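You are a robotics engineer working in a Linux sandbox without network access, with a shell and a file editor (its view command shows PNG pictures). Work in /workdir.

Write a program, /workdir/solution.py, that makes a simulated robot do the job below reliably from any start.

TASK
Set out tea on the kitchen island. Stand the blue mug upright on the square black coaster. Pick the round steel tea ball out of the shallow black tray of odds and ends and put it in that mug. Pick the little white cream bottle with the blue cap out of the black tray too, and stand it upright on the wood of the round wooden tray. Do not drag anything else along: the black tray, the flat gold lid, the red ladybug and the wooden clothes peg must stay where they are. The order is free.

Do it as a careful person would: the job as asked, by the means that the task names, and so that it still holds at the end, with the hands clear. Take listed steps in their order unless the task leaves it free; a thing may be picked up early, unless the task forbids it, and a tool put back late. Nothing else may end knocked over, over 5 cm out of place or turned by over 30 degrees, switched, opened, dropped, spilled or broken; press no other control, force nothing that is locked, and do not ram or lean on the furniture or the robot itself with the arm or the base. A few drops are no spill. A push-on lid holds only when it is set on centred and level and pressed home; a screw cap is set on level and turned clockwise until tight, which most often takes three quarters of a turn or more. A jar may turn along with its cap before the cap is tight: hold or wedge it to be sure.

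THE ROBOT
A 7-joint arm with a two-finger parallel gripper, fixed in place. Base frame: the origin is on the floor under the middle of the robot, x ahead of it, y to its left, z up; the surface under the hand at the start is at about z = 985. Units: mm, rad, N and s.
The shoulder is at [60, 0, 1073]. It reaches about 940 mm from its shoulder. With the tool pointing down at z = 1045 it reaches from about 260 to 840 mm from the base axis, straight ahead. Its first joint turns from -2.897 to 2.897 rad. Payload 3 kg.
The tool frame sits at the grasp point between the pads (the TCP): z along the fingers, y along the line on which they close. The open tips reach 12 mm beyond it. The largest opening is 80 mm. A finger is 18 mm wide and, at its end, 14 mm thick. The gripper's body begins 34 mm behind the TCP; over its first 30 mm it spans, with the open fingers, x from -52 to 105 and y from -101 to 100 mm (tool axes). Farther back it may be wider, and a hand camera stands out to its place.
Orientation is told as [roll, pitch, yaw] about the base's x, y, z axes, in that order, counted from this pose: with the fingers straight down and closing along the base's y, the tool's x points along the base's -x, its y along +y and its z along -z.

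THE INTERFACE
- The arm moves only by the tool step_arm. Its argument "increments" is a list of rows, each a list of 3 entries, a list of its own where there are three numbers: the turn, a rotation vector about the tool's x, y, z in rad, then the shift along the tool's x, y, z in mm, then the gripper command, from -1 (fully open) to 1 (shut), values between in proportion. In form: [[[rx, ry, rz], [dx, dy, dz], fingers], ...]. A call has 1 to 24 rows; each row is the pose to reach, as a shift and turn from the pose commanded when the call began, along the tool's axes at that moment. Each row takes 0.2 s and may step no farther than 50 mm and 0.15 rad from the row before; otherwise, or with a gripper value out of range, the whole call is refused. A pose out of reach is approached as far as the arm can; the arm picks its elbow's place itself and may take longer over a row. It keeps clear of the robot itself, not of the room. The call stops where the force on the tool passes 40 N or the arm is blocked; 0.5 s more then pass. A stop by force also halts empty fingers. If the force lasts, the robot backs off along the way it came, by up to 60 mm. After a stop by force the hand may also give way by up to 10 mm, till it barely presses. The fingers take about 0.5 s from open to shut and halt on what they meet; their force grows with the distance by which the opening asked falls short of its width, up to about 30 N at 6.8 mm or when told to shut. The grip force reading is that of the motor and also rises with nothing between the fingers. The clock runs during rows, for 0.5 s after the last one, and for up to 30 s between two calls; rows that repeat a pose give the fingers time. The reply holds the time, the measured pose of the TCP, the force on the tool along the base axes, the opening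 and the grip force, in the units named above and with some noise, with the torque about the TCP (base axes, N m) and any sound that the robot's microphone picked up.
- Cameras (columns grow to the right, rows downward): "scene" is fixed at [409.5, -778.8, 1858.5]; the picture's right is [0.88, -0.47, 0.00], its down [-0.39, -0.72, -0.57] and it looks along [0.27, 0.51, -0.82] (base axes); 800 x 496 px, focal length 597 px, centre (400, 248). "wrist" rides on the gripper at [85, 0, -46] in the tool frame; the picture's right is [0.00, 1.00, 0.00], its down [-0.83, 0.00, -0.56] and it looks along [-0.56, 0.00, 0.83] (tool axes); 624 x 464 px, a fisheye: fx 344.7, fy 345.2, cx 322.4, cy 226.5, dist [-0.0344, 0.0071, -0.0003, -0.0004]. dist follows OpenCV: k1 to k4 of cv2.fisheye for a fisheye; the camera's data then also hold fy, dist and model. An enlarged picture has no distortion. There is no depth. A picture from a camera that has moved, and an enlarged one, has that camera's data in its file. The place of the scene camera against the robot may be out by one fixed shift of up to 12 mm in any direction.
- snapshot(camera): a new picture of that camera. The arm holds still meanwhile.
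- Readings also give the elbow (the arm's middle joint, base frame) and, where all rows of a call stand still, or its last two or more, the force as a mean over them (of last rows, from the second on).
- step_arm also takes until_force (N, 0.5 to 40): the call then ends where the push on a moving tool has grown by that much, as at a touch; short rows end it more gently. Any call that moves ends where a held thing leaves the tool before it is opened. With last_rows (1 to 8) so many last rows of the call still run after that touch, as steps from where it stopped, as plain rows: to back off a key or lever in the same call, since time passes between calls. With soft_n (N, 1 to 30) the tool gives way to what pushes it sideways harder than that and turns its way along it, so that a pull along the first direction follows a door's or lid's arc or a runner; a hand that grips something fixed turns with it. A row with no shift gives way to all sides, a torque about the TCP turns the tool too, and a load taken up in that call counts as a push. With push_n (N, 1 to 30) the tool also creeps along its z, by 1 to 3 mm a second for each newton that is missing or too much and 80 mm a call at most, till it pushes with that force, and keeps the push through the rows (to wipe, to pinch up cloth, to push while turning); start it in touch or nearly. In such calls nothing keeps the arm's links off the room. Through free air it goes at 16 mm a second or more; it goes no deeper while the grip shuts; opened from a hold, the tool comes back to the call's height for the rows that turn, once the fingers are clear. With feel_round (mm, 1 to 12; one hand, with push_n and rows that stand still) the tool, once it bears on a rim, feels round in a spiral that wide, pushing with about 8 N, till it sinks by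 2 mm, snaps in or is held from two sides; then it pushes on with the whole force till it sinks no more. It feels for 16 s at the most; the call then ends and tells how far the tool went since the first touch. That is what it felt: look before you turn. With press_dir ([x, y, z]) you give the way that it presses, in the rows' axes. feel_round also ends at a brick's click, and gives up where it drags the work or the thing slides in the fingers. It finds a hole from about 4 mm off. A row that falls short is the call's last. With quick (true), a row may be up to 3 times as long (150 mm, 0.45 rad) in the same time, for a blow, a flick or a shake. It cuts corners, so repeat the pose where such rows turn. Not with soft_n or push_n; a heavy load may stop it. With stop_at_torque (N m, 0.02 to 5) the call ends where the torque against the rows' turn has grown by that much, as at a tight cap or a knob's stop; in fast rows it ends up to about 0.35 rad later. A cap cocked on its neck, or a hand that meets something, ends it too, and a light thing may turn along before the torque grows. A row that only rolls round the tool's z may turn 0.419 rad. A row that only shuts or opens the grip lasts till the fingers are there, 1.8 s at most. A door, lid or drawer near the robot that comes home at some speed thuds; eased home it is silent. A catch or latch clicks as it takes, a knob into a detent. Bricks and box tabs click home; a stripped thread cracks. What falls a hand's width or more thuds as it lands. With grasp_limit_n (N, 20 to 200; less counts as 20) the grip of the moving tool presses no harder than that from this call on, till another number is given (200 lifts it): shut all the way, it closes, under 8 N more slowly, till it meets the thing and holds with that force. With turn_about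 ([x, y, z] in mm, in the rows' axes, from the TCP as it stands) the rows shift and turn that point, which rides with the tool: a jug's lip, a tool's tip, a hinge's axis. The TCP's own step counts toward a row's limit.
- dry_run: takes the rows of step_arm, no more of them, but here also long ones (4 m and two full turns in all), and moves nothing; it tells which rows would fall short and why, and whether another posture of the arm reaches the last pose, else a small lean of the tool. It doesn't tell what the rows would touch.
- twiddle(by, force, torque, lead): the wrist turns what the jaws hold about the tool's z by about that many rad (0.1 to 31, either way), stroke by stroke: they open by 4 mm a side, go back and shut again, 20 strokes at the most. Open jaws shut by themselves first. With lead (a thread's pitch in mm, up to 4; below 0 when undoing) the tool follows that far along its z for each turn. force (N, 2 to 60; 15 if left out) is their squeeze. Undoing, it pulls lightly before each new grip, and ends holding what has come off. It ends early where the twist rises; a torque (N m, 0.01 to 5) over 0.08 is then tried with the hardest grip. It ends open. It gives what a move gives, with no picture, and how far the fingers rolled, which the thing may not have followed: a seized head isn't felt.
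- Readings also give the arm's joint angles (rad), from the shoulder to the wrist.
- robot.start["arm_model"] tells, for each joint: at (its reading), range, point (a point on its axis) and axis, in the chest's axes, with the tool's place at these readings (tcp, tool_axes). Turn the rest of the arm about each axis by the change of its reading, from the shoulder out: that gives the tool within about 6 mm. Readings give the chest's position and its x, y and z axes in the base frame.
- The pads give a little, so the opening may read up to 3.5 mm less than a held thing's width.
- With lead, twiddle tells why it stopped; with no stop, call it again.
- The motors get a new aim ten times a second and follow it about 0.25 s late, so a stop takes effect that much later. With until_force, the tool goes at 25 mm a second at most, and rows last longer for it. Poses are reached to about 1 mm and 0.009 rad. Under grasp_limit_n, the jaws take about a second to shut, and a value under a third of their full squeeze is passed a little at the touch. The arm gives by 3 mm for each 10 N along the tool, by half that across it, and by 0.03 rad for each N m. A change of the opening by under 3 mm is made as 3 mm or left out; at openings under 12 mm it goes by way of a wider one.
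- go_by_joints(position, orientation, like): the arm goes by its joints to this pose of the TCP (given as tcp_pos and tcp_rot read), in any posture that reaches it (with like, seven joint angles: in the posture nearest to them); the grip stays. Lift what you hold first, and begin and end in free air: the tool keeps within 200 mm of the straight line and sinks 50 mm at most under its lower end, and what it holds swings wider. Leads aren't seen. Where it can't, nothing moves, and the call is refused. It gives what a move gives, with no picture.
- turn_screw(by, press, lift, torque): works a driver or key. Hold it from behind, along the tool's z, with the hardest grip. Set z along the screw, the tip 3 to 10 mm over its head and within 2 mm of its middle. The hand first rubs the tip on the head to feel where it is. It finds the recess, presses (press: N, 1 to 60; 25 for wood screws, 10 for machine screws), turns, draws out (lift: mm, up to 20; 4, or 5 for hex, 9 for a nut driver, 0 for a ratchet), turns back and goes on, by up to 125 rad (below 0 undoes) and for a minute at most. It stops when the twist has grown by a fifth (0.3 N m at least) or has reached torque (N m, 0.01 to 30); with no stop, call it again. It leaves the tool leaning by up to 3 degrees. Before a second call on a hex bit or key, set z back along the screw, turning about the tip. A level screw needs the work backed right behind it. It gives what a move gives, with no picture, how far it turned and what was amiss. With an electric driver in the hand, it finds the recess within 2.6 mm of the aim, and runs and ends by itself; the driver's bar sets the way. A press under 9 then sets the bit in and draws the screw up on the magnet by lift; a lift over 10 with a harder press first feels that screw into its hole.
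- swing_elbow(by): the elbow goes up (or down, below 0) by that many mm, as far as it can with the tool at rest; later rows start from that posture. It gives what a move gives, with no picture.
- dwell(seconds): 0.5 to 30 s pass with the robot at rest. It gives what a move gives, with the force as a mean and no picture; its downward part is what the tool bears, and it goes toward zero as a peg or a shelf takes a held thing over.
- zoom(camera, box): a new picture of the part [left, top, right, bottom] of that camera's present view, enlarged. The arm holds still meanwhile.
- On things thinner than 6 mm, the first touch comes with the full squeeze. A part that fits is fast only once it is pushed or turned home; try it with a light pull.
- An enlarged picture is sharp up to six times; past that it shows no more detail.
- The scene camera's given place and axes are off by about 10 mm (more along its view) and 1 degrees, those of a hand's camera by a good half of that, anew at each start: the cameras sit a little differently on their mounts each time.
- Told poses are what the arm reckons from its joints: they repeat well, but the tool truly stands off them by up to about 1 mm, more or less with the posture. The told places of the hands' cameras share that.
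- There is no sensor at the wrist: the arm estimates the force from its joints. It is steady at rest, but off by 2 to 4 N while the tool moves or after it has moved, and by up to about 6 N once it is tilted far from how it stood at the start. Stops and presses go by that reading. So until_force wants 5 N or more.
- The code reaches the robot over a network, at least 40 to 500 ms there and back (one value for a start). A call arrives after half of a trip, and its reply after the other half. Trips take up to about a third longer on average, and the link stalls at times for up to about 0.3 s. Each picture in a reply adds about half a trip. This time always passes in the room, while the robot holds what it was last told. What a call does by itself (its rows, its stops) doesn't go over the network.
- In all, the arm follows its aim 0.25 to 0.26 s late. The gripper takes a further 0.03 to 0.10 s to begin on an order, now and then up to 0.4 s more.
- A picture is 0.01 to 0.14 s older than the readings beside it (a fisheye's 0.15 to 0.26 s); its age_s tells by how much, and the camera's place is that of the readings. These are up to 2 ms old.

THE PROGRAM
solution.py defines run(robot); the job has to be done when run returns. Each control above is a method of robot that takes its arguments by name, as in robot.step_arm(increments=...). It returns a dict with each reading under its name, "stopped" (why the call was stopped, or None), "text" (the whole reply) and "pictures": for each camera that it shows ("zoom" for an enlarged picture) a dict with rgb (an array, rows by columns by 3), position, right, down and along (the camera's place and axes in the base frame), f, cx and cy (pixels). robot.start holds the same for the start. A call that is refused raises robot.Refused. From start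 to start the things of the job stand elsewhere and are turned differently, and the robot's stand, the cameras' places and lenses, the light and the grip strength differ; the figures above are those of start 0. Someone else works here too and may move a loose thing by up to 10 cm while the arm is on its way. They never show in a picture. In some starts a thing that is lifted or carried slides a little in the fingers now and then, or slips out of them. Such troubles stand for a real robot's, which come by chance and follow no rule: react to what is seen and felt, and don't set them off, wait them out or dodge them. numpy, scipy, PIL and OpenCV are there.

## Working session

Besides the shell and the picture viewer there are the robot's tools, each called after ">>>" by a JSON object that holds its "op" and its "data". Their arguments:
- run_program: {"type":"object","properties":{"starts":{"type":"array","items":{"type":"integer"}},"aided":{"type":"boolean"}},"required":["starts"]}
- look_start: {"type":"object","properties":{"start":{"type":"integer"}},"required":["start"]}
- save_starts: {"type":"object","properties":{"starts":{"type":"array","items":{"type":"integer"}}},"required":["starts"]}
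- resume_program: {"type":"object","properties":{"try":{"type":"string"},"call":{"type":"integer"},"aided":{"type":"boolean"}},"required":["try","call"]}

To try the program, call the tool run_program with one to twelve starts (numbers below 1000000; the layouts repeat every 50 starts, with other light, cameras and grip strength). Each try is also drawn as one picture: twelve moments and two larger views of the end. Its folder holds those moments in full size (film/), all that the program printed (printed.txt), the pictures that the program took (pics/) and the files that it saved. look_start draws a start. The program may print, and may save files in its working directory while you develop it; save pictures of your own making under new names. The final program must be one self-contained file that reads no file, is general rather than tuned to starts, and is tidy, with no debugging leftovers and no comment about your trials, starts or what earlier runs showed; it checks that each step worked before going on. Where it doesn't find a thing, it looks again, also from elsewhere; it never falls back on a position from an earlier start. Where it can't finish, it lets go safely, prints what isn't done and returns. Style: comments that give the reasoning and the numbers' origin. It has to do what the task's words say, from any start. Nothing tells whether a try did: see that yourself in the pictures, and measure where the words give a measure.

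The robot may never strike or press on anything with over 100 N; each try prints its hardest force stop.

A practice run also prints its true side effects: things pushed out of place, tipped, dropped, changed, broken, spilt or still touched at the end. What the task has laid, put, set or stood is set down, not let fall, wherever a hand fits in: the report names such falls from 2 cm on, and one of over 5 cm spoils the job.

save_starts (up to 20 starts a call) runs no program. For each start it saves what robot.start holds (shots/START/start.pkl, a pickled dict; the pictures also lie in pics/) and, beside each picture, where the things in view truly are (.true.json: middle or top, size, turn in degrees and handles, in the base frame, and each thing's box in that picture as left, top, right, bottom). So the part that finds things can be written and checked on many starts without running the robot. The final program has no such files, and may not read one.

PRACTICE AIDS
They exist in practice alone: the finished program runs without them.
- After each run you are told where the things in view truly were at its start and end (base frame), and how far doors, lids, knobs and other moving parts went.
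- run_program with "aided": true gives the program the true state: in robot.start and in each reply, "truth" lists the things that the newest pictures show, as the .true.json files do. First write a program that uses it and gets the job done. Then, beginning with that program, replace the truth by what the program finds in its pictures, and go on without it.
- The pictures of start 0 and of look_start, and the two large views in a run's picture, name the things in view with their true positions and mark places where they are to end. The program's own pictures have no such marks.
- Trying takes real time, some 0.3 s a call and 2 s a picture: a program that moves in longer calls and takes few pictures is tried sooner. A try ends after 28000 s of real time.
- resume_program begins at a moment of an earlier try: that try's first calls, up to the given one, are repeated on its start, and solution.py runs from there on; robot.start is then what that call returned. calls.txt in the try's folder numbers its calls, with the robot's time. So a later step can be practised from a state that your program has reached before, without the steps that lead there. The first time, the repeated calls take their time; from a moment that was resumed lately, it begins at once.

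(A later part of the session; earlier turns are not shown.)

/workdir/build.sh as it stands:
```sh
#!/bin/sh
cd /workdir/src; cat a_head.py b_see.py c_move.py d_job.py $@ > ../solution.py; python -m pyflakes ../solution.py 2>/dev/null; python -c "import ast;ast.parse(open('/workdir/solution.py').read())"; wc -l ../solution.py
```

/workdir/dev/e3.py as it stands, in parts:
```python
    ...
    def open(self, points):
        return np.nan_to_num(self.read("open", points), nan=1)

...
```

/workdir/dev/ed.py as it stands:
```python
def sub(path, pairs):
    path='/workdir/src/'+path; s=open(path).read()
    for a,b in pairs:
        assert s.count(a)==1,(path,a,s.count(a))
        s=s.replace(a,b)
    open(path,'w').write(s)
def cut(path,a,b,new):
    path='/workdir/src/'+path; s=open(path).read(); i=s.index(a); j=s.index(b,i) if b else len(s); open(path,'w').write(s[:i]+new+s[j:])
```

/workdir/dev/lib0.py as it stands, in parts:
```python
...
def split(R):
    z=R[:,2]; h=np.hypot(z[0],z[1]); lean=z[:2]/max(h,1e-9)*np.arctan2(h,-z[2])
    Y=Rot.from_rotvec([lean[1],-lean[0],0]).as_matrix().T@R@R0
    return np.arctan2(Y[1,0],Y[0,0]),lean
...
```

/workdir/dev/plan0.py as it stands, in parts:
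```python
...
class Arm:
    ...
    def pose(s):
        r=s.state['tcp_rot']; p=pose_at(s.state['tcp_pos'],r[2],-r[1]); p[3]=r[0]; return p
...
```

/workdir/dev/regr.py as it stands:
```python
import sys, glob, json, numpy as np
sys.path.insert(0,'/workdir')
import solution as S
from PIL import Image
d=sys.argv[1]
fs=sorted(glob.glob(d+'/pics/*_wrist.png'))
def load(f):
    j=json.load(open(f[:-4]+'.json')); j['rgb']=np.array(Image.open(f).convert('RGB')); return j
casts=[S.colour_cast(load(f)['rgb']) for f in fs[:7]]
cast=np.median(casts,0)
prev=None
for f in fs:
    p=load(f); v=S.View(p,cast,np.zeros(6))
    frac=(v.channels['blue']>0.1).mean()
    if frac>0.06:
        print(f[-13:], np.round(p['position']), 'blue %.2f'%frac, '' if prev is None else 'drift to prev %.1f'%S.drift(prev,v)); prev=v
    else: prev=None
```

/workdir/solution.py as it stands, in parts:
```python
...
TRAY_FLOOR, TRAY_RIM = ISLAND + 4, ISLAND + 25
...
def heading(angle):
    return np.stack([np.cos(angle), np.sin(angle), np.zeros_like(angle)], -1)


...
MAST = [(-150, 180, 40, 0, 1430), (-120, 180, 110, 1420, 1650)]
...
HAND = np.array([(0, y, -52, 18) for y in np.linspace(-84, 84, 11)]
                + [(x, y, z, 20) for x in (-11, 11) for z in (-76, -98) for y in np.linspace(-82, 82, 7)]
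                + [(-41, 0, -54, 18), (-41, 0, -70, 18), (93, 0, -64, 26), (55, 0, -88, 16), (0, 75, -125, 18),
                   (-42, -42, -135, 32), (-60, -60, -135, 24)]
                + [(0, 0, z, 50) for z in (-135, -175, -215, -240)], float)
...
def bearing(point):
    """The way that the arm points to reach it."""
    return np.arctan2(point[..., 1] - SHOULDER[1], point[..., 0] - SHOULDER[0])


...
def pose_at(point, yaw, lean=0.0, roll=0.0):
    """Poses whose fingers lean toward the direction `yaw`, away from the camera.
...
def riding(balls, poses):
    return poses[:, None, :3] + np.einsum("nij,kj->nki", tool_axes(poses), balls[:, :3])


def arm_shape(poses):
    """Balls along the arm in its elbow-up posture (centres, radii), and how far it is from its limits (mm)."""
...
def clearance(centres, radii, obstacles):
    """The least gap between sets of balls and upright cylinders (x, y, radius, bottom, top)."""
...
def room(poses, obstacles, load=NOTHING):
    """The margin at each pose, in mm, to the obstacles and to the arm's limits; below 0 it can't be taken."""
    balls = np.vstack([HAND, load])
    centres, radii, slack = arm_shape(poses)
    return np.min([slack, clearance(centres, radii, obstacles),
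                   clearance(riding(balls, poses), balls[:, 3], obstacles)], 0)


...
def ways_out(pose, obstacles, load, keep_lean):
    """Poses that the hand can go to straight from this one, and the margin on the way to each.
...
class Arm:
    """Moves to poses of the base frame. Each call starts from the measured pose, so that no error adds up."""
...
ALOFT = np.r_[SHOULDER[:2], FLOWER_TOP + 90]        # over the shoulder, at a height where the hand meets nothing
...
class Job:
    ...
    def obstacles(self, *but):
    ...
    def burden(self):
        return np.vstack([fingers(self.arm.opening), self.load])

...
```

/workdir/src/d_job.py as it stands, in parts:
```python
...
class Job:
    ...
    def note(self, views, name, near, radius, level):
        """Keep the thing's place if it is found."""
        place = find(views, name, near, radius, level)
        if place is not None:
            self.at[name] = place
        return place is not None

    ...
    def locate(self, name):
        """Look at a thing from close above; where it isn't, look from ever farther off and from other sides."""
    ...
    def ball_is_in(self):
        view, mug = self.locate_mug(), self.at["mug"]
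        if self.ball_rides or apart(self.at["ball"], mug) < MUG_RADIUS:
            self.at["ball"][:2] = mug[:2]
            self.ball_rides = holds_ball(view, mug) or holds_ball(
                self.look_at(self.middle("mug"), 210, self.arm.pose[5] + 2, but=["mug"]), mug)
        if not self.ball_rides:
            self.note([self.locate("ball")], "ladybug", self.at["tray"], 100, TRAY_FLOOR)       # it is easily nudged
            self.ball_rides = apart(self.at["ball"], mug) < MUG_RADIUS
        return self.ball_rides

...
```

```bash
cd /workdir; for d in runs/041_*; do echo "== $d"; grep -E "Trouble|PICK|PARK|FINAL|Error|   ~ (lady|peg|lid|tray)|REL.*ball" $d/out.txt | cut -c1-110 | sed 's/REL #[0-9]* ball lifted//' | tr '\n' ';' | sed 's/PARK/\nPARK/g'; echo; done
```

```text
== runs/041_start551
PICK [ 0. -0.  0.] 56; lean 0 w 40.2 [-0. -0.  0.] tilt 5;
PARK 78 18;PICK [ 0. -0.  0.] 47;Trouble the arm was stopped: stopped in row 6: the held thing left the tool; the commanded pose is now the mea;PICK [20. -0.  0.] 56; lean -0 w 43.4 [0. 1. 1.] tilt 63;
PARK -82 37;PICK [ 20.  -0. 100.] 56; lean 0 w 43.4 [-1.  1.  1.] tilt 75;
PARK 82 37;PICK [20. -0.  0.] 51; lean -0 w 43.4 [ 1. -1. -1.] tilt 62;
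PARK -3 38; lean -0 w 41.6 [-0. -0.  8.] tilt 102;Trouble: the arm was stopped: stopped in row 15: the held thing left the tool; the commanded pose is now the m;FINAL True;
== runs/041_start557
PICK [ 0. -0.  0.] 56; lean -0 w 40.5 [-0. -1.  0.] tilt 0;
PARK 2 -37;   ~ peg [4. 1. 0.] z 989.0 tilt 0;PICK [-10.  -0.  90.] 56; lean -0 w 35.4 [ 0. -1. -0.] tilt 18;
PARK -82 -37;   ~ lid [1. 6. 0.] z 989.0 tilt 0;PICK [15. -0. 90.] 56; lean -0 w 37.0 [-1. -1.  3.] tilt 52;
PARK 65 -18;PICK [ 15.  -0. 160.] 56; lean -0 w 37.0 [-1.  1.  1.] tilt 5;
PARK 30 -14;PICK [ 0. -0. 80.] 56; lean 0 w 40.3 [ 1. -0. -0.] tilt 1;
PARK 82 -12; lean -0 w 37.0 [-0. -2.  2.] tilt 8;FINAL True;
== runs/041_start560
Trouble: the bottle is no longer where it was;PICK [ 0. -0. 40.] 56; lean -0 w 40.5 [-0.  0. -1.] tilt 0;
PARK -82 37;PICK [-20.  -0. -30.] 47; lean 0 w 36.6 [ 0. -0.  0.] tilt 2;
PARK 65 -18;PICK [-10.  -0.  40.] 51; lean -0 w 37.2 [-1. -0. -0.] tilt 2;
PARK 82 37;PICK [20. -0. 40.] 47; lean -0 w 36.3 [-0.  1.  2.] tilt 53;
PARK 82 -12;PICK [-10.  -0.  40.] 56; lean 0 w 37.2 [-1. -0. -0.] tilt 1;
PARK 78 18; lean -1 w 36.9 [-1.  1.  5.] tilt 51;FINAL True;
== runs/041_start566
PICK [ 0. -0. 40.] 56; lean -0 w 40.5 [ 1. -2. -1.] tilt 0;
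PARK -82 37;PICK [-20.  -0. 140.] 56; lean 0 w 36.0 [-2.  0.  1.] tilt 3;
PARK 2 -37;   ~ lid [-11.   0.   0.] z 989.0 tilt 0;PICK [  0.  -0. 130.] 56; lean -0 w 43.2 [-1. -0.  1.] tilt 63;
PARK 30 -14;PICK [  0.  -0. 130.] 56; lean -0 w 43.5 [ 1.  0. -1.] tilt 63;
PARK 78 18;PICK [ 15.  -0. 200.] 56; lean 0 w 41.5 [-1.  0.  1.] tilt 65;
PARK -82 -37;   ~ lid [ 2. -6.  0.] z 989.0 tilt 0; lean -0 w 41.8 [ 0. -1.  3.] tilt 115;   ~ lid [4. 3. 0.] z 989.0 tilt 0;FINAL True;
```

```bash
cd /workdir/dev; python - <<'E'
from ed import *
sub('d_job.py',[("""            self.note([self.locate("ball")], "ladybug", self.at["tray"], 100, TRAY_FLOOR)       # it is easily nudged
""","""            view = self.locate("ball")
            self.note([view], "ladybug", self.at["tray"], 100, TRAY_FLOOR)      # a falling ball may have nudged it
""")])
E
cd ..; ./build.sh; awk 'length>120' solution.py | wc -l; python -m pyflakes solution.py; cp solution.py dev/solution_v8.py; diff dev/solution_v7.py solution.py | grep -c '^[<>]'
```

```text
1365 ../solution.py
0
56
python3.13: No module named pyflakes
```

>>> {"op": "run_program", "data": {"starts": [41,42,43,44,45,46,47,48,49]}}

```text
start 41: the program ran to its end; ended at 229 s after 93 calls; force stops 0; side effects: none; picture: runs/042_start41/film.png
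truly, at the start (base frame, mm): mug middle [625.0, 420.0, 1031.0], turned -5.0 degrees; slate coaster middle [400.0, 514.0, 1020.0], turned 61.0 degrees; tea ball middle [506.0, 201.0, 1009.0], turned 45.0 degrees; miniature bottle middle [557.0, 267.0, 1051.0], turned 45.0 degrees; wooden turntable tray middle [315.0, 578.0, 1002.0], turned 41.0 degrees; canning lid middle [462.0, 158.0, 990.0], turned 45.0 degrees; ladybug magnet middle [514.0, 249.0, 998.0], turned 45.0 degrees; clothes peg middle [573.0, 212.0, 994.0], turned 45.0 degrees; black drip tray middle [506.0, 201.0, 997.0], turned 45.0 degrees; dried flower bunch middle [371.0, 620.0, 1182.0], turned 41.0 degrees; jar candle middle [266.0, 588.0, 1063.0], turned 41.0 degrees; orange vase middle [371.0, 620.0, 1107.0], turned 41.0 degrees
truly, at the end (base frame, mm): mug middle [414.0, 527.0, 1070.0], turned 43.0 degrees; slate coaster middle [399.0, 514.0, 1020.0], turned 61.0 degrees; tea ball middle [416.0, 511.0, 1052.0], turned 113.0 degrees; miniature bottle middle [274.0, 478.0, 1078.0], turned 45.0 degrees; wooden turntable tray middle [315.0, 578.0, 1002.0], turned 41.0 degrees; canning lid middle [462.0, 158.0, 990.0], turned 45.0 degrees; ladybug magnet middle [514.0, 249.0, 998.0], turned 45.0 degrees; clothes peg middle [573.0, 212.0, 994.0], turned 45.0 degrees; black drip tray middle [506.0, 201.0, 997.0], turned 45.0 degrees; dried flower bunch middle [371.0, 620.0, 1182.0], turned 41.0 degrees
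Tea is set out.

start 42: the program ran to its end; ended at 240 s after 101 calls; force stops 0; side effects: none; picture: runs/042_start42/film.png
truly, at the start (base frame, mm): mug middle [318.0, 356.0, 1031.0], turned 12.0 degrees; slate coaster middle [591.0, 201.0, 1020.0], turned -119.0 degrees; tea ball middle [485.0, 513.0, 1009.0], turned -135.0 degrees; miniature bottle middle [433.0, 448.0, 1051.0], turned -135.0 degrees; wooden turntable tray middle [675.0, 137.0, 1002.0], turned -139.0 degrees; canning lid middle [529.0, 557.0, 990.0], turned -135.0 degrees; ladybug magnet middle [476.0, 465.0, 998.0], turned -135.0 degrees; clothes peg middle [418.0, 503.0, 994.0], turned -135.0 degrees; black drip tray middle [485.0, 513.0, 997.0], turned -135.0 degrees; dried flower bunch middle [619.0, 95.0, 1182.0], turned -139.0 degrees
truly, at the end (base frame, mm): mug middle [607.0, 189.0, 1070.0], turned -31.0 degrees; slate coaster middle [591.0, 200.0, 1020.0], turned -119.0 degrees; tea ball middle [597.0, 206.0, 1048.0], turned 173.0 degrees; miniature bottle middle [755.0, 239.0, 1078.0], turned 175.0 degrees; wooden turntable tray middle [675.0, 137.0, 1002.0], turned -139.0 degrees; canning lid middle [529.0, 557.0, 990.0], turned -135.0 degrees; ladybug magnet middle [477.0, 465.0, 998.0], turned -135.0 degrees; clothes peg middle [418.0, 503.0, 994.0], turned -135.0 degrees; black drip tray middle [485.0, 513.0, 997.0], turned -135.0 degrees; dried flower bunch middle [619.0, 95.0, 1182.0], turned -139.0 degrees; orange vase middle [619.0, 95.0, 1107.0], turned -139.0 degrees
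Tea is set out.

start 43: the program ran to its end; ended at 486 s after 203 calls; force stops 0; side effects: none; picture: runs/042_start43/film.png
truly, at the start (base frame, mm): mug middle [643.0, 661.0, 1031.0], turned -89.0 degrees; slate coaster middle [302.0, 612.0, 1020.0], turned 61.0 degrees; tea ball middle [408.0, 299.0, 1009.0], turned 45.0 degrees; miniature bottle middle [460.0, 365.0, 1051.0], turned 45.0 degrees; wooden turntable tray middle [218.0, 675.0, 1002.0], turned 41.0 degrees; canning lid middle [364.0, 255.0, 990.0], turned 45.0 degrees; ladybug magnet middle [417.0, 347.0, 998.0], turned 45.0 degrees; clothes peg middle [475.0, 310.0, 994.0], turned 45.0 degrees; black drip tray middle [408.0, 299.0, 997.0], turned 45.0 degrees; dried flower bunch middle [274.0, 717.0, 1182.0], turned 41.0 degrees; orange vase middle [274.0, 717.0, 1107.0], turned 41.0 degrees
truly, at the end (base frame, mm): mug middle [308.0, 595.0, 1070.0], turned -72.0 degrees; slate coaster middle [302.0, 612.0, 1020.0], turned 61.0 degrees; tea ball middle [291.0, 614.0, 1048.0], turned 13.0 degrees; miniature bottle middle [127.0, 595.0, 1078.0], turned 45.0 degrees; wooden turntable tray middle [218.0, 675.0, 1002.0], turned 41.0 degrees; canning lid middle [364.0, 255.0, 990.0], turned 45.0 degrees; ladybug magnet middle [417.0, 347.0, 998.0], turned 45.0 degrees; clothes peg middle [475.0, 310.0, 994.0], turned 45.0 degrees; black drip tray middle [408.0, 299.0, 997.0], turned 45.0 degrees; dried flower bunch middle [274.0, 717.0, 1182.0], turned 41.0 degrees
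Trouble: the mug has slid in the fingers
Trouble: the mug has slid in the fingers
Trouble: the mug has slid in the fingers
Trouble: the mug has slid in the fingers
Trouble: the mug has slid in the fingers
Tea is set out.

start 44: the program ran to its end; ended at 232 s after 99 calls; force stops 0; side effects: none; picture: runs/042_start44/film.png
truly, at the start (base frame, mm): mug middle [695.0, 332.0, 1031.0], turned 95.0 degrees; slate coaster middle [319.0, 595.0, 1020.0], turned 61.0 degrees; tea ball middle [425.0, 282.0, 1009.0], turned 45.0 degrees; miniature bottle middle [477.0, 348.0, 1051.0], turned 45.0 degrees; wooden turntable tray middle [235.0, 658.0, 1002.0], turned 41.0 degrees; canning lid middle [381.0, 238.0, 990.0], turned 45.0 degrees; ladybug magnet middle [434.0, 330.0, 998.0], turned 45.0 degrees; clothes peg middle [492.0, 293.0, 994.0], turned 45.0 degrees; black drip tray middle [425.0, 282.0, 997.0], turned 45.0 degrees
truly, at the end (base frame, mm): mug middle [326.0, 612.0, 1070.0], turned 67.0 degrees; slate coaster middle [319.0, 595.0, 1020.0], turned 61.0 degrees; tea ball middle [318.0, 594.0, 1050.0], turned 18.0 degrees; miniature bottle middle [195.0, 559.0, 1078.0], turned 45.0 degrees; wooden turntable tray middle [235.0, 658.0, 1002.0], turned 41.0 degrees; canning lid middle [381.0, 238.0, 990.0], turned 45.0 degrees; ladybug magnet middle [434.0, 330.0, 998.0], turned 45.0 degrees; clothes peg middle [492.0, 293.0, 994.0], turned 45.0 degrees; black drip tray middle [425.0, 282.0, 997.0], turned 45.0 degrees; dried flower bunch middle [291.0, 700.0, 1182.0], turned 41.0 degrees
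truly, parts that move: right island drawer slides from 0 (shut) to 360 (open) mm: 0 at the start, 0 to 0 on the way, 0 at the end
Tea is set out.

start 45: the program ran to its end; ended at 292 s after 120 calls; force stops 0; side effects: none; picture: runs/042_start45/film.png
truly, at the start (base frame, mm): mug middle [221.0, 294.0, 1031.0], turned 122.0 degrees; slate coaster middle [565.0, 360.0, 1020.0], turned -119.0 degrees; tea ball middle [459.0, 673.0, 1009.0], turned -135.0 degrees; miniature bottle middle [407.0, 607.0, 1051.0], turned -135.0 degrees; wooden turntable tray middle [649.0, 296.0, 1002.0], turned -139.0 degrees; canning lid middle [503.0, 716.0, 990.0], turned -135.0 degrees; ladybug magnet middle [450.0, 624.0, 998.0], turned -135.0 degrees; clothes peg middle [392.0, 662.0, 994.0], turned -135.0 degrees; black drip tray middle [459.0, 673.0, 997.0], turned -135.0 degrees
truly, at the end (base frame, mm): mug middle [556.0, 375.0, 1070.0], turned 124.0 degrees; slate coaster middle [565.0, 359.0, 1020.0], turned -119.0 degrees; tea ball middle [557.0, 357.0, 1050.0], turned -136.0 degrees; miniature bottle middle [700.0, 179.0, 1078.0], turned -138.0 degrees; wooden turntable tray middle [649.0, 296.0, 1002.0], turned -139.0 degrees; canning lid middle [503.0, 716.0, 990.0], turned -135.0 degrees; ladybug magnet middle [450.0, 624.0, 998.0], turned -135.0 degrees; clothes peg middle [392.0, 662.0, 994.0], turned -135.0 degrees; black drip tray middle [459.0, 673.0, 997.0], turned -135.0 degrees; dried flower bunch middle [593.0, 254.0, 1182.0], turned -139.0 degrees; orange vase middle [593.0, 254.0, 1107.0], turned -139.0 degrees
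truly, parts that move: right island drawer slides from 0 (shut) to 360 (open) mm: 0 at the start, 0 to 0 on the way, 0 at the end; left island drawer slides from 0 (shut) to 360 (open) mm: 0 at the start, 0 to 0 on the way, 0 at the end
Trouble: the bottle has slid in the fingers
Tea is set out.

start 46: the program ran to its end; ended at 497 s after 272 calls; force stops 0; side effects: none; picture: runs/042_start46/film.png
truly, at the start (base frame, mm): mug middle [109.0, 478.0, 1031.0], turned 48.0 degrees; slate coaster middle [550.0, 230.0, 1020.0], turned -119.0 degrees; tea ball middle [444.0, 543.0, 1009.0], turned -135.0 degrees; miniature bottle middle [392.0, 477.0, 1051.0], turned -135.0 degrees; wooden turntable tray middle [634.0, 167.0, 1002.0], turned -139.0 degrees; canning lid middle [488.0, 587.0, 990.0], turned -135.0 degrees; ladybug magnet middle [436.0, 495.0, 998.0], turned -135.0 degrees; clothes peg middle [377.0, 532.0, 994.0], turned -135.0 degrees; black drip tray middle [444.0, 543.0, 997.0], turned -135.0 degrees; dried flower bunch middle [578.0, 125.0, 1182.0], turned -139.0 degrees; orange vase middle [578.0, 125.0, 1107.0], turned -139.0 degrees; jar candle middle [683.0, 156.0, 1063.0], turned -139.0 degrees; woven place mat middle [614.0, 175.0, 986.0], turned -139.0 degrees
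truly, at the end (base frame, mm): mug middle [539.0, 229.0, 1070.0], turned 174.0 degrees; slate coaster middle [550.0, 230.0, 1020.0], turned -119.0 degrees; tea ball middle [551.0, 215.0, 1048.0], turned 7.0 degrees; miniature bottle middle [695.0, 268.0, 1078.0], turned 175.0 degrees; wooden turntable tray middle [634.0, 167.0, 1002.0], turned -139.0 degrees; canning lid middle [488.0, 587.0, 990.0], turned -135.0 degrees; ladybug magnet middle [436.0, 495.0, 998.0], turned -135.0 degrees; clothes peg middle [377.0, 532.0, 994.0], turned -135.0 degrees; black drip tray middle [444.0, 543.0, 997.0], turned -135.0 degrees; dried flower bunch middle [578.0, 125.0, 1182.0], turned -139.0 degrees; orange vase middle [578.0, 125.0, 1107.0], turned -139.0 degrees
Trouble: the mug has slid in the fingers
Trouble: the mug has slid in the fingers
Trouble: the mug has slid in the fingers
Trouble: the mug has slid in the fingers
Trouble: the mug has slid in the fingers
Trouble: the mug has slid in the fingers
Trouble: the mug has slid in the fingers
Trouble: the mug has slid in the fingers
Tea is set out.

start 47: the program ran to its end; ended at 21 s after 11 calls; force stops 0; side effects: none; picture: runs/042_start47/film.png
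truly, at the start (base frame, mm): mug middle [452.0, 747.0, 1031.0], turned 13.0 degrees; slate coaster middle [134.0, 780.0, 1020.0], turned 61.0 degrees; tea ball middle [241.0, 467.0, 1009.0], turned 45.0 degrees; miniature bottle middle [292.0, 532.0, 1051.0], turned 45.0 degrees; wooden turntable tray middle [50.0, 843.0, 1002.0], turned 41.0 degrees; canning lid middle [197.0, 423.0, 990.0], turned 45.0 degrees; ladybug magnet middle [249.0, 515.0, 998.0], turned 45.0 degrees; clothes peg middle [308.0, 477.0, 994.0], turned 45.0 degrees; black drip tray middle [241.0, 467.0, 997.0], turned 45.0 degrees
truly, at the end (base frame, mm): mug middle [452.0, 747.0, 1031.0], turned 13.0 degrees; slate coaster middle [134.0, 780.0, 1020.0], turned 61.0 degrees; tea ball middle [241.0, 467.0, 1009.0], turned 45.0 degrees; miniature bottle middle [292.0, 532.0, 1051.0], turned 45.0 degrees; wooden turntable tray middle [50.0, 843.0, 1002.0], turned 41.0 degrees; canning lid middle [197.0, 423.0, 990.0], turned 45.0 degrees; ladybug magnet middle [249.0, 515.0, 998.0], turned 45.0 degrees; clothes peg middle [308.0, 477.0, 994.0], turned 45.0 degrees; black drip tray middle [241.0, 467.0, 997.0], turned 45.0 degrees
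Surveying again: no free way for the arm
Stopping: the arm fell short of its aim
Not done: the bottle on the wooden tray; the tea ball in the mug; the mug on the coaster.

start 48: the program ran to its end; ended at 241 s after 103 calls; force stops 0; side effects: none; picture: runs/042_start48/film.png
truly, at the start (base frame, mm): mug middle [539.0, 417.0, 1031.0], turned 167.0 degrees; slate coaster middle [245.0, 636.0, 1020.0], turned 61.0 degrees; tea ball middle [351.0, 323.0, 1009.0], turned 45.0 degrees; miniature bottle middle [403.0, 389.0, 1051.0], turned 45.0 degrees; wooden turntable tray middle [161.0, 699.0, 1002.0], turned 41.0 degrees; canning lid middle [308.0, 279.0, 990.0], turned 45.0 degrees; ladybug magnet middle [360.0, 371.0, 998.0], turned 45.0 degrees; clothes peg middle [419.0, 334.0, 994.0], turned 45.0 degrees; black drip tray middle [351.0, 323.0, 997.0], turned 45.0 degrees; dried flower bunch middle [217.0, 742.0, 1182.0], turned 41.0 degrees
truly, at the end (base frame, mm): mug middle [227.0, 641.0, 1070.0], turned 164.0 degrees; slate coaster middle [245.0, 636.0, 1020.0], turned 61.0 degrees; tea ball middle [245.0, 637.0, 1050.0], turned 47.0 degrees; miniature bottle middle [109.0, 599.0, 1078.0], turned 45.0 degrees; wooden turntable tray middle [161.0, 699.0, 1002.0], turned 41.0 degrees; canning lid middle [308.0, 279.0, 990.0], turned 45.0 degrees; ladybug magnet middle [360.0, 371.0, 998.0], turned 45.0 degrees; clothes peg middle [419.0, 334.0, 994.0], turned 45.0 degrees; black drip tray middle [351.0, 323.0, 997.0], turned 45.0 degrees; dried flower bunch middle [217.0, 741.0, 1182.0], turned 41.0 degrees
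Tea is set out.

start 49: the program ran to its end; ended at 230 s after 102 calls; force stops 0; side effects: none; picture: runs/042_start49/film.png
truly, at the start (base frame, mm): mug middle [682.0, 254.0, 1031.0], turned -18.0 degrees; slate coaster middle [346.0, 567.0, 1020.0], turned 61.0 degrees; tea ball middle [453.0, 254.0, 1009.0], turned 45.0 degrees; miniature bottle middle [504.0, 320.0, 1051.0], turned 45.0 degrees; wooden turntable tray middle [262.0, 631.0, 1002.0], turned 41.0 degrees; canning lid middle [409.0, 211.0, 990.0], turned 45.0 degrees; ladybug magnet middle [461.0, 303.0, 998.0], turned 45.0 degrees; clothes peg middle [520.0, 265.0, 994.0], turned 45.0 degrees; black drip tray middle [453.0, 254.0, 997.0], turned 45.0 degrees
truly, at the end (base frame, mm): mug middle [354.0, 550.0, 1070.0], turned -67.0 degrees; slate coaster middle [346.0, 567.0, 1020.0], turned 61.0 degrees; tea ball middle [349.0, 582.0, 1052.0], turned 22.0 degrees; miniature bottle middle [213.0, 529.0, 1078.0], turned 45.0 degrees; wooden turntable tray middle [262.0, 631.0, 1002.0], turned 41.0 degrees; canning lid middle [409.0, 211.0, 990.0], turned 45.0 degrees; ladybug magnet middle [461.0, 303.0, 998.0], turned 45.0 degrees; clothes peg middle [520.0, 265.0, 994.0], turned 45.0 degrees; black drip tray middle [453.0, 254.0, 997.0], turned 45.0 degrees; dried flower bunch middle [318.0, 673.0, 1182.0], turned 41.0 degrees
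Tea is set out.
```

View /workdir/runs/042_start47/film.png

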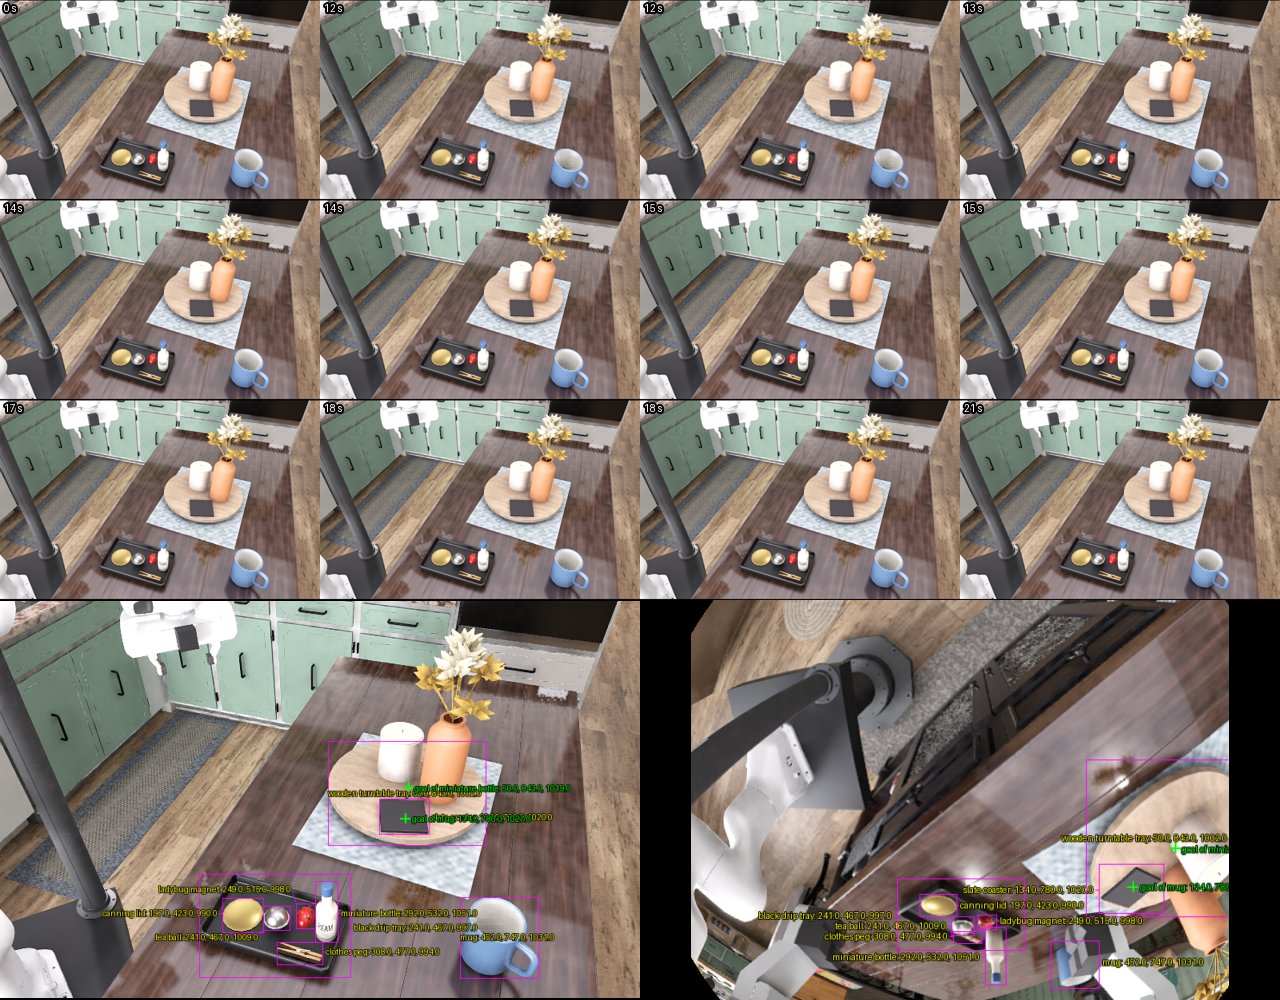

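```bash
cd /workdir; cat runs/042_start47/calls.txt; ls runs/042_start47/pics; python dev/regr.py runs/042_start46 | awk '$4+0<1095' ; echo; python dev/regr.py runs/042_start43 | awk '$4+0<1095 || $5+0<1095 && $5+0>1000'
```

```text
1 12.1 s snapshot
2 12.5 s snapshot
3 13.6 s snapshot
4 14.0 s snapshot
5 15.0 s snapshot
6 15.4 s snapshot
7 16.4 s snapshot
8 16.8 s snapshot
9 17.8 s snapshot
10 18.3 s snapshot
11 20.8 s step_arm
000_scene.json
000_scene.png
000_wrist.json
000_wrist.png
001_wrist.json
001_wrist.png
003_scene.json
003_scene.png
004_wrist.json
004_wrist.png
005_scene.json
005_scene.png
006_wrist.json
006_wrist.png
007_scene.json
007_scene.png
008_wrist.json
008_wrist.png
009_scene.json
009_scene.png
010_wrist.json
010_wrist.png
011_scene.json
011_scene.png
000_wrist.png [ 319.  269. 1372.] blue 0.15 
003_wrist.png [ 513.  537. 1328.] blue 0.16 drift to prev 20.1
007_wrist.png [ 404.  474. 1275.] blue 0.08 drift to prev 26.2
010_wrist.png [ 474.  523. 1285.] blue 0.08 drift to prev 17.5
012_wrist.png [ 493.  602. 1274.] blue 0.18 drift to prev 28.5
016_wrist.png [ 580. -197. 1395.] blue 0.10 drift to prev 13.3
019_wrist.png [ 699.  159. 1465.] blue 0.07 drift to prev 36.6
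023_wrist.png [ 503.  329. 1416.] blue 0.14 drift to prev 32.5
026_wrist.png [ 104.  480. 1289.] blue 0.16 drift to prev 30.6
028_wrist.png [ 401.  476. 1316.] blue 0.17 drift to prev 20.5
031_wrist.png [ 297.  495. 1156.] blue 0.23 drift to prev 16.7
036_wrist.png [ 298.  495. 1158.] blue 0.25 drift to prev 2.7
047_wrist.png [ 691.  273. 1344.] blue 0.11 drift to prev 23.3
050_wrist.png [  93.  469. 1289.] blue 0.11 drift to prev 32.3
057_wrist.png [ 380.  488. 1119.] blue 0.12 
063_wrist.png [  33.  407. 1174.] blue 0.10 drift to prev 38.3
074_wrist.png [ 103.  468. 1289.] blue 0.11 drift to prev 13.2
076_wrist.png [ 574.  269. 1230.] blue 0.18 drift to prev 26.1
079_wrist.png [ 101.  472. 1289.] blue 0.10 drift to prev 19.5
081_wrist.png [ -10.  422. 1109.] blue 0.23 drift to prev 71.2
085_wrist.png [  -2.  430. 1053.] blue 0.36 drift to prev 31.0
087_wrist.png [  -2.  430. 1073.] blue 0.35 drift to prev 1.0
089_wrist.png [  30.  404. 1073.] blue 0.37 drift to prev 1.0
091_wrist.png [  65.  379. 1072.] blue 0.35 drift to prev 1.4
093_wrist.png [ 100.  355. 1073.] blue 0.39 drift to prev 1.0
103_wrist.png [ 568.  273. 1232.] blue 0.19 drift to prev 24.4
105_wrist.png [ 213.  348. 1290.] blue 0.13 drift to prev 19.1
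107_wrist.png [  90.  342. 1110.] blue 0.27 drift to prev 82.8
111_wrist.png [ 100.  344. 1053.] blue 0.35 drift to prev 20.1
113_wrist.png [ 100.  344. 1073.] blue 0.36 drift to prev 1.0
115_wrist.png [ 138.  323. 1073.] blue 0.40 drift to prev 1.0
117_wrist.png [ 178.  301. 1073.] blue 0.41 drift to prev 1.0
119_wrist.png [ 222.  280. 1072.] blue 0.41 drift to prev 1.0
121_wrist.png [ 268.  258. 1073.] blue 0.47 drift to prev 1.0
123_wrist.png [ 318.  236. 1073.] blue 0.58 drift to prev 1.4
134_wrist.png [ 568.  272. 1231.] blue 0.19 drift to prev 29.3
136_wrist.png [ 390.  158. 1289.] blue 0.17 drift to prev 21.0
139_wrist.png [ 306.  241. 1110.] blue 0.44 drift to prev 101.6
143_wrist.png [ 316.  235. 1053.] blue 0.59 drift to prev 19.9
145_wrist.png [ 315.  235. 1073.] blue 0.59 drift to prev 9.6
155_wrist.png [ 566.  271. 1232.] blue 0.20 drift to prev 26.7
157_wrist.png [ 388.  157. 1289.] blue 0.16 drift to prev 27.0
160_wrist.png [ 299.  243. 1109.] blue 0.44 drift to prev 92.0
164_wrist.png [ 309.  238. 1053.] blue 0.58 drift to prev 19.5
166_wrist.png [ 308.  237. 1074.] blue 0.57 drift to prev 1.0
168_wrist.png [ 338.  225. 1073.] blue 0.58 drift to prev 3.3
178_wrist.png [ 568.  272. 1231.] blue 0.19 drift to prev 25.4
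180_wrist.png [ 401.  142. 1290.] blue 0.17 drift to prev 26.3
182_wrist.png [ 386.   15. 1109.] blue 0.28 drift to prev 84.2
185_wrist.png [ 382.   27. 1053.] blue 0.42 drift to prev 25.2
187_wrist.png [ 383.   26. 1073.] blue 0.42 drift to prev 8.1
196_wrist.png [ 544.  274. 1231.] blue 0.22 drift to prev 53.5
198_wrist.png [ 406.  134. 1289.] blue 0.16 drift to prev 13.4
201_wrist.png [ 378.   14. 1110.] blue 0.28 drift to prev 80.2
204_wrist.png [ 376.   24. 1054.] blue 0.41 drift to prev 28.4
206_wrist.png [ 376.   25. 1072.] blue 0.41 drift to prev 8.2
215_wrist.png [ 546.  273. 1230.] blue 0.22 drift to prev 60.2
217_wrist.png [ 398.  134. 1289.] blue 0.17 drift to prev 13.5
219_wrist.png [ 370.   13. 1110.] blue 0.28 drift to prev 76.4
222_wrist.png [ 368.   23. 1053.] blue 0.41 drift to prev 30.5
224_wrist.png [ 368.   24. 1073.] blue 0.41 drift to prev 9.6
233_wrist.png [ 545.  272. 1232.] blue 0.22 drift to prev 44.8
235_wrist.png [ 390.  132. 1288.] blue 0.17 drift to prev 19.4
237_wrist.png [ 384.   13. 1110.] blue 0.30 drift to prev 100.4
241_wrist.png [ 382.   23. 1053.] blue 0.39 drift to prev 28.6
243_wrist.png [ 381.   24. 1072.] blue 0.39 drift to prev 5.2
251_wrist.png [ 538.  270. 1232.] blue 0.23 drift to prev 89.3
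253_wrist.png [ 383.  134. 1290.] blue 0.17 drift to prev 26.7
256_wrist.png [ 380.   18. 1110.] blue 0.30 drift to prev 88.6
259_wrist.png [ 376.   27. 1053.] blue 0.40 drift to prev 34.4
261_wrist.png [ 376.   28. 1073.] blue 0.40 drift to prev 1.4
263_wrist.png [ 362.   54. 1073.] blue 0.43 drift to prev 1.0
265_wrist.png [ 350.   87. 1073.] blue 0.48 drift to prev 1.0
267_wrist.png [ 335.  124. 1072.] blue 0.51 drift to prev 1.0
269_wrist.png [ 324.  166. 1073.] blue 0.54 drift to prev 1.0
271_wrist.png [ 316.  214. 1073.] blue 0.51 drift to prev 1.0
273_wrist.png [ 312.  235. 1072.] blue 0.45 drift to prev 1.0
275_wrist.png [ 312.  230. 1073.] blue 0.52 drift to prev 1.4
277_wrist.png [ 318.  226. 1073.] blue 0.56 drift to prev 1.0
279_wrist.png [ 330.  223. 1072.] blue 0.61 drift to prev 1.0
282_wrist.png [ 346.  218. 1073.] blue 0.62 drift to prev 5.7
284_wrist.png [ 368.  211. 1072.] blue 0.57 drift to prev 1.0
295_wrist.png [ 550.  272. 1322.] blue 0.17 drift to prev 24.6
298_wrist.png [ 552.  288. 1301.] blue 0.19 drift to prev 5.1
300_wrist.png [ 692.  273. 1343.] blue 0.11 drift to prev 24.6
302_wrist.png [ 531.  261. 1323.] blue 0.16 drift to prev 12.2
304_wrist.png [ 530.  260. 1324.] blue 0.16 drift to prev 1.0
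306_wrist.png [ 515.  274. 1300.] blue 0.19 drift to prev 5.5

000_wrist.png [ 228.  368. 1400.] blue 0.07 
003_wrist.png [ 340.  224. 1336.] blue 0.07 drift to prev 22.0
006_wrist.png [ 344.  249. 1274.] blue 0.15 drift to prev 30.0
008_wrist.png [ 427.  273. 1285.] blue 0.17 drift to prev 16.4
011_wrist.png [ 465.  350. 1275.] blue 0.08 drift to prev 32.9
014_wrist.png [ 408.  419. 1396.] blue 0.12 drift to prev 25.5
017_wrist.png [ 410.  511. 1254.] blue 0.15 drift to prev 12.5
028_wrist.png [ 455.  358. 1316.] blue 0.07 
032_wrist.png [ 393.  307. 1195.] blue 0.18 drift to prev 24.4
037_wrist.png [ 393.  307. 1198.] blue 0.18 drift to prev 2.3
049_wrist.png [ 119.  595. 1343.] blue 0.11 drift to prev 16.0
054_wrist.png [ 400.  294. 1221.] blue 0.08 
058_wrist.png [ 353.  232. 1118.] blue 0.15 drift to prev 30.2
065_wrist.png [ 577.  600. 1106.] blue 0.25 drift to prev 147.4
079_wrist.png [ 280.  571. 1232.] blue 0.11 
086_wrist.png [ 586.  574. 1102.] blue 0.26 
089_wrist.png [ 587.  587. 1047.] blue 0.43 drift to prev 20.1
091_wrist.png [ 587.  588. 1066.] blue 0.43 drift to prev 1.9
094_wrist.png [ 550.  557. 1066.] blue 0.49 drift to prev 1.0
096_wrist.png [ 513.  528. 1067.] blue 0.55 drift to prev 5.5
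106_wrist.png [ 342.  595. 1232.] blue 0.14 drift to prev 25.8
110_wrist.png [ 543.  618. 1289.] blue 0.07 drift to prev 39.7
114_wrist.png [ 545.  516. 1129.] blue 0.27 drift to prev 97.7
117_wrist.png [ 548.  524. 1070.] blue 0.40 drift to prev 26.7
119_wrist.png [ 547.  524. 1089.] blue 0.42 drift to prev 2.7
122_wrist.png [ 508.  494. 1090.] blue 0.37 drift to prev 15.3
132_wrist.png [ 339.  588. 1231.] blue 0.15 drift to prev 34.4
135_wrist.png [ 496.  590. 1288.] blue 0.09 drift to prev 38.2
139_wrist.png [ 532.  495. 1128.] blue 0.28 drift to prev 73.5
142_wrist.png [ 534.  502. 1072.] blue 0.38 drift to prev 17.0
144_wrist.png [ 534.  503. 1090.] blue 0.39 drift to prev 5.5
154_wrist.png [ 339.  589. 1231.] blue 0.15 drift to prev 23.9
158_wrist.png [ 508.  597. 1289.] blue 0.09 drift to prev 41.4
161_wrist.png [ 540.  495. 1129.] blue 0.27 drift to prev 74.7
165_wrist.png [ 541.  502. 1071.] blue 0.38 drift to prev 17.2
167_wrist.png [ 541.  502. 1089.] blue 0.39 drift to prev 7.1
177_wrist.png [ 338.  588. 1232.] blue 0.15 drift to prev 27.7
180_wrist.png [ 517.  595. 1288.] blue 0.08 drift to prev 42.0
184_wrist.png [ 547.  496. 1129.] blue 0.27 drift to prev 73.5
187_wrist.png [ 548.  503. 1070.] blue 0.38 drift to prev 13.5
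189_wrist.png [ 549.  503. 1089.] blue 0.39 drift to prev 5.1
199_wrist.png [ 339.  589. 1231.] blue 0.15 drift to prev 28.6
202_wrist.png [ 524.  600. 1290.] blue 0.09 drift to prev 36.6
206_wrist.png [ 554.  497. 1129.] blue 0.27 drift to prev 63.4
209_wrist.png [ 555.  502. 1071.] blue 0.38 drift to prev 14.3
211_wrist.png [ 555.  503. 1090.] blue 0.39 drift to prev 4.6
213_wrist.png [ 513.  488. 1089.] blue 0.40 drift to prev 0.0
215_wrist.png [ 471.  473. 1090.] blue 0.42 drift to prev 0.0
217_wrist.png [ 429.  457. 1089.] blue 0.44 drift to prev 0.0
227_wrist.png [ 335.  588. 1323.] blue 0.12 drift to prev 21.0
229_wrist.png [ 351.  581. 1301.] blue 0.14 drift to prev 5.6
233_wrist.png [ 120.  596. 1342.] blue 0.13 drift to prev 28.6
235_wrist.png [ 279.  574. 1326.] blue 0.12 drift to prev 15.3
237_wrist.png [ 280.  573. 1324.] blue 0.12 drift to prev 0.0
239_wrist.png [ 271.  559. 1300.] blue 0.14 drift to prev 4.1
```

>>> {"op": "save_starts", "data": {"starts": [47]}}

```text
shots/47: start.pkl, pics/000_scene.true.json, pics/000_wrist.true.json
```

```bash
cd /workdir; cat > dev/st47.py <<'E'
import sys, pickle, glob, numpy as np
sys.path.insert(0,'/workdir')
from solution import *
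class R:
    start=pickle.load(open('/workdir/shots/47/start.pkl','rb'))
    class Refused(Exception): pass
print({k:R.start[k] for k in ('tcp_pos','tcp_rot','joint angles','elbow')})
j=Job(R()); p=j.arm.pose; print(p, 'bearing',bearing(p))
c,r,s=arm_shape(p[None]); print(c.round(), s, 'mast', [clearance(c[:,[i]],r[[i]],MAST).round() for i in range(6)], 'hand', clearance(riding(HAND,p[None]),HAND[:,3],MAST))
print('room',room(p[None],j.obstacles()))
o,m=ways_out(p,j.obstacles(),j.burden(),False); print(len(o)); print(np.c_[o[:,:3]-p[:3],m].round()[:40])
g=pose_at(ALOFT+400*heading(np.array(1.6)),1.6); print(g, room(g[None],j.obstacles()))
for f in sorted(glob.glob('/workdir/shots/*/start.pkl'),key=lambda f:int(f.split('/')[-2])):
    s=pickle.load(open(f,'rb')); a=Arm(type('r',(),{'start':s})); 
    if bearing(a.pose)>1.3 or int(f.split('/')[-2])==47: print(f.split('/')[-2], a.pose.round(2), 'b %.2f'%bearing(a.pose), 'slack %.0f'%arm_shape(a.pose[None])[2][0], s['joint angles'], s['elbow'])
E
python dev/st47.py; ls shots | tr '\n' ' '
```

```text
{'tcp_pos': [-180.9, 476.6, 1268.4], 'tcp_rot': [0.0, 0.0, 0.0], 'joint angles': [2.176, -0.066, -0.131, 1.639, -0.009, 1.567, 2.046], 'elbow': [34.0, 56.1, 1394.0]}
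[-180.9  476.6 1268.4    0.     0.     0. ] bearing 2.0387986524273023
[[[-141.  398. 1476.]
  [-217.  360. 1476.]
  [-181.  288. 1476.]
  [-123.  228. 1476.]
  [ -33.  184. 1476.]
  [  32.   55. 1394.]]] [-122.04252579] mast [array([51.]), array([46.]), array([-31.]), array([-106.]), array([-83.]), array([11.])] hand [102.65642201]
room [-122.04252579]
1
[[ 0.  0.  0. 15.]]
[  48.32019108  399.82944122 1436.            0.           -0.
    1.6       ] [-9.56023211]
2 [  17.4  508.1 1319.2    0.     0.     0. ] b 1.65 slack 18 [0.552, -0.188, 0.969, 1.538, 0.155, 1.71, 1.534] [13.1, 50.9, 1392.0]
5 [ -90.1  434.1 1268.2    0.     0.     0. ] b 1.90 slack -122 [1.463, -0.323, 0.36, 1.885, 0.112, 1.56, 1.805] [28.1, -24.1, 1396.8]
8 [  32.9  384.2 1301.9    0.    -0.    -0. ] b 1.64 slack -49 [1.552, -0.496, 0.063, 1.97, 0.028, 1.665, 1.611] [52.9, -78.0, 1390.0]
13 [ 118.   543.9 1309.8    0.     0.     0. ] b 1.46 slack 37 [1.445, 0.017, 0.019, 1.429, 0.0, 1.693, 1.464] [68.9, 87.8, 1387.2]
47 [-180.9  476.6 1268.4    0.     0.     0. ] b 2.04 slack -122 [2.176, -0.066, -0.131, 1.639, -0.009, 1.567, 2.046] [34.0, 56.1, 1394.0]
0 1 10 11 12 13 14 15 16 17 18 19 2 3 4 47 5 6 7 8 9 
```

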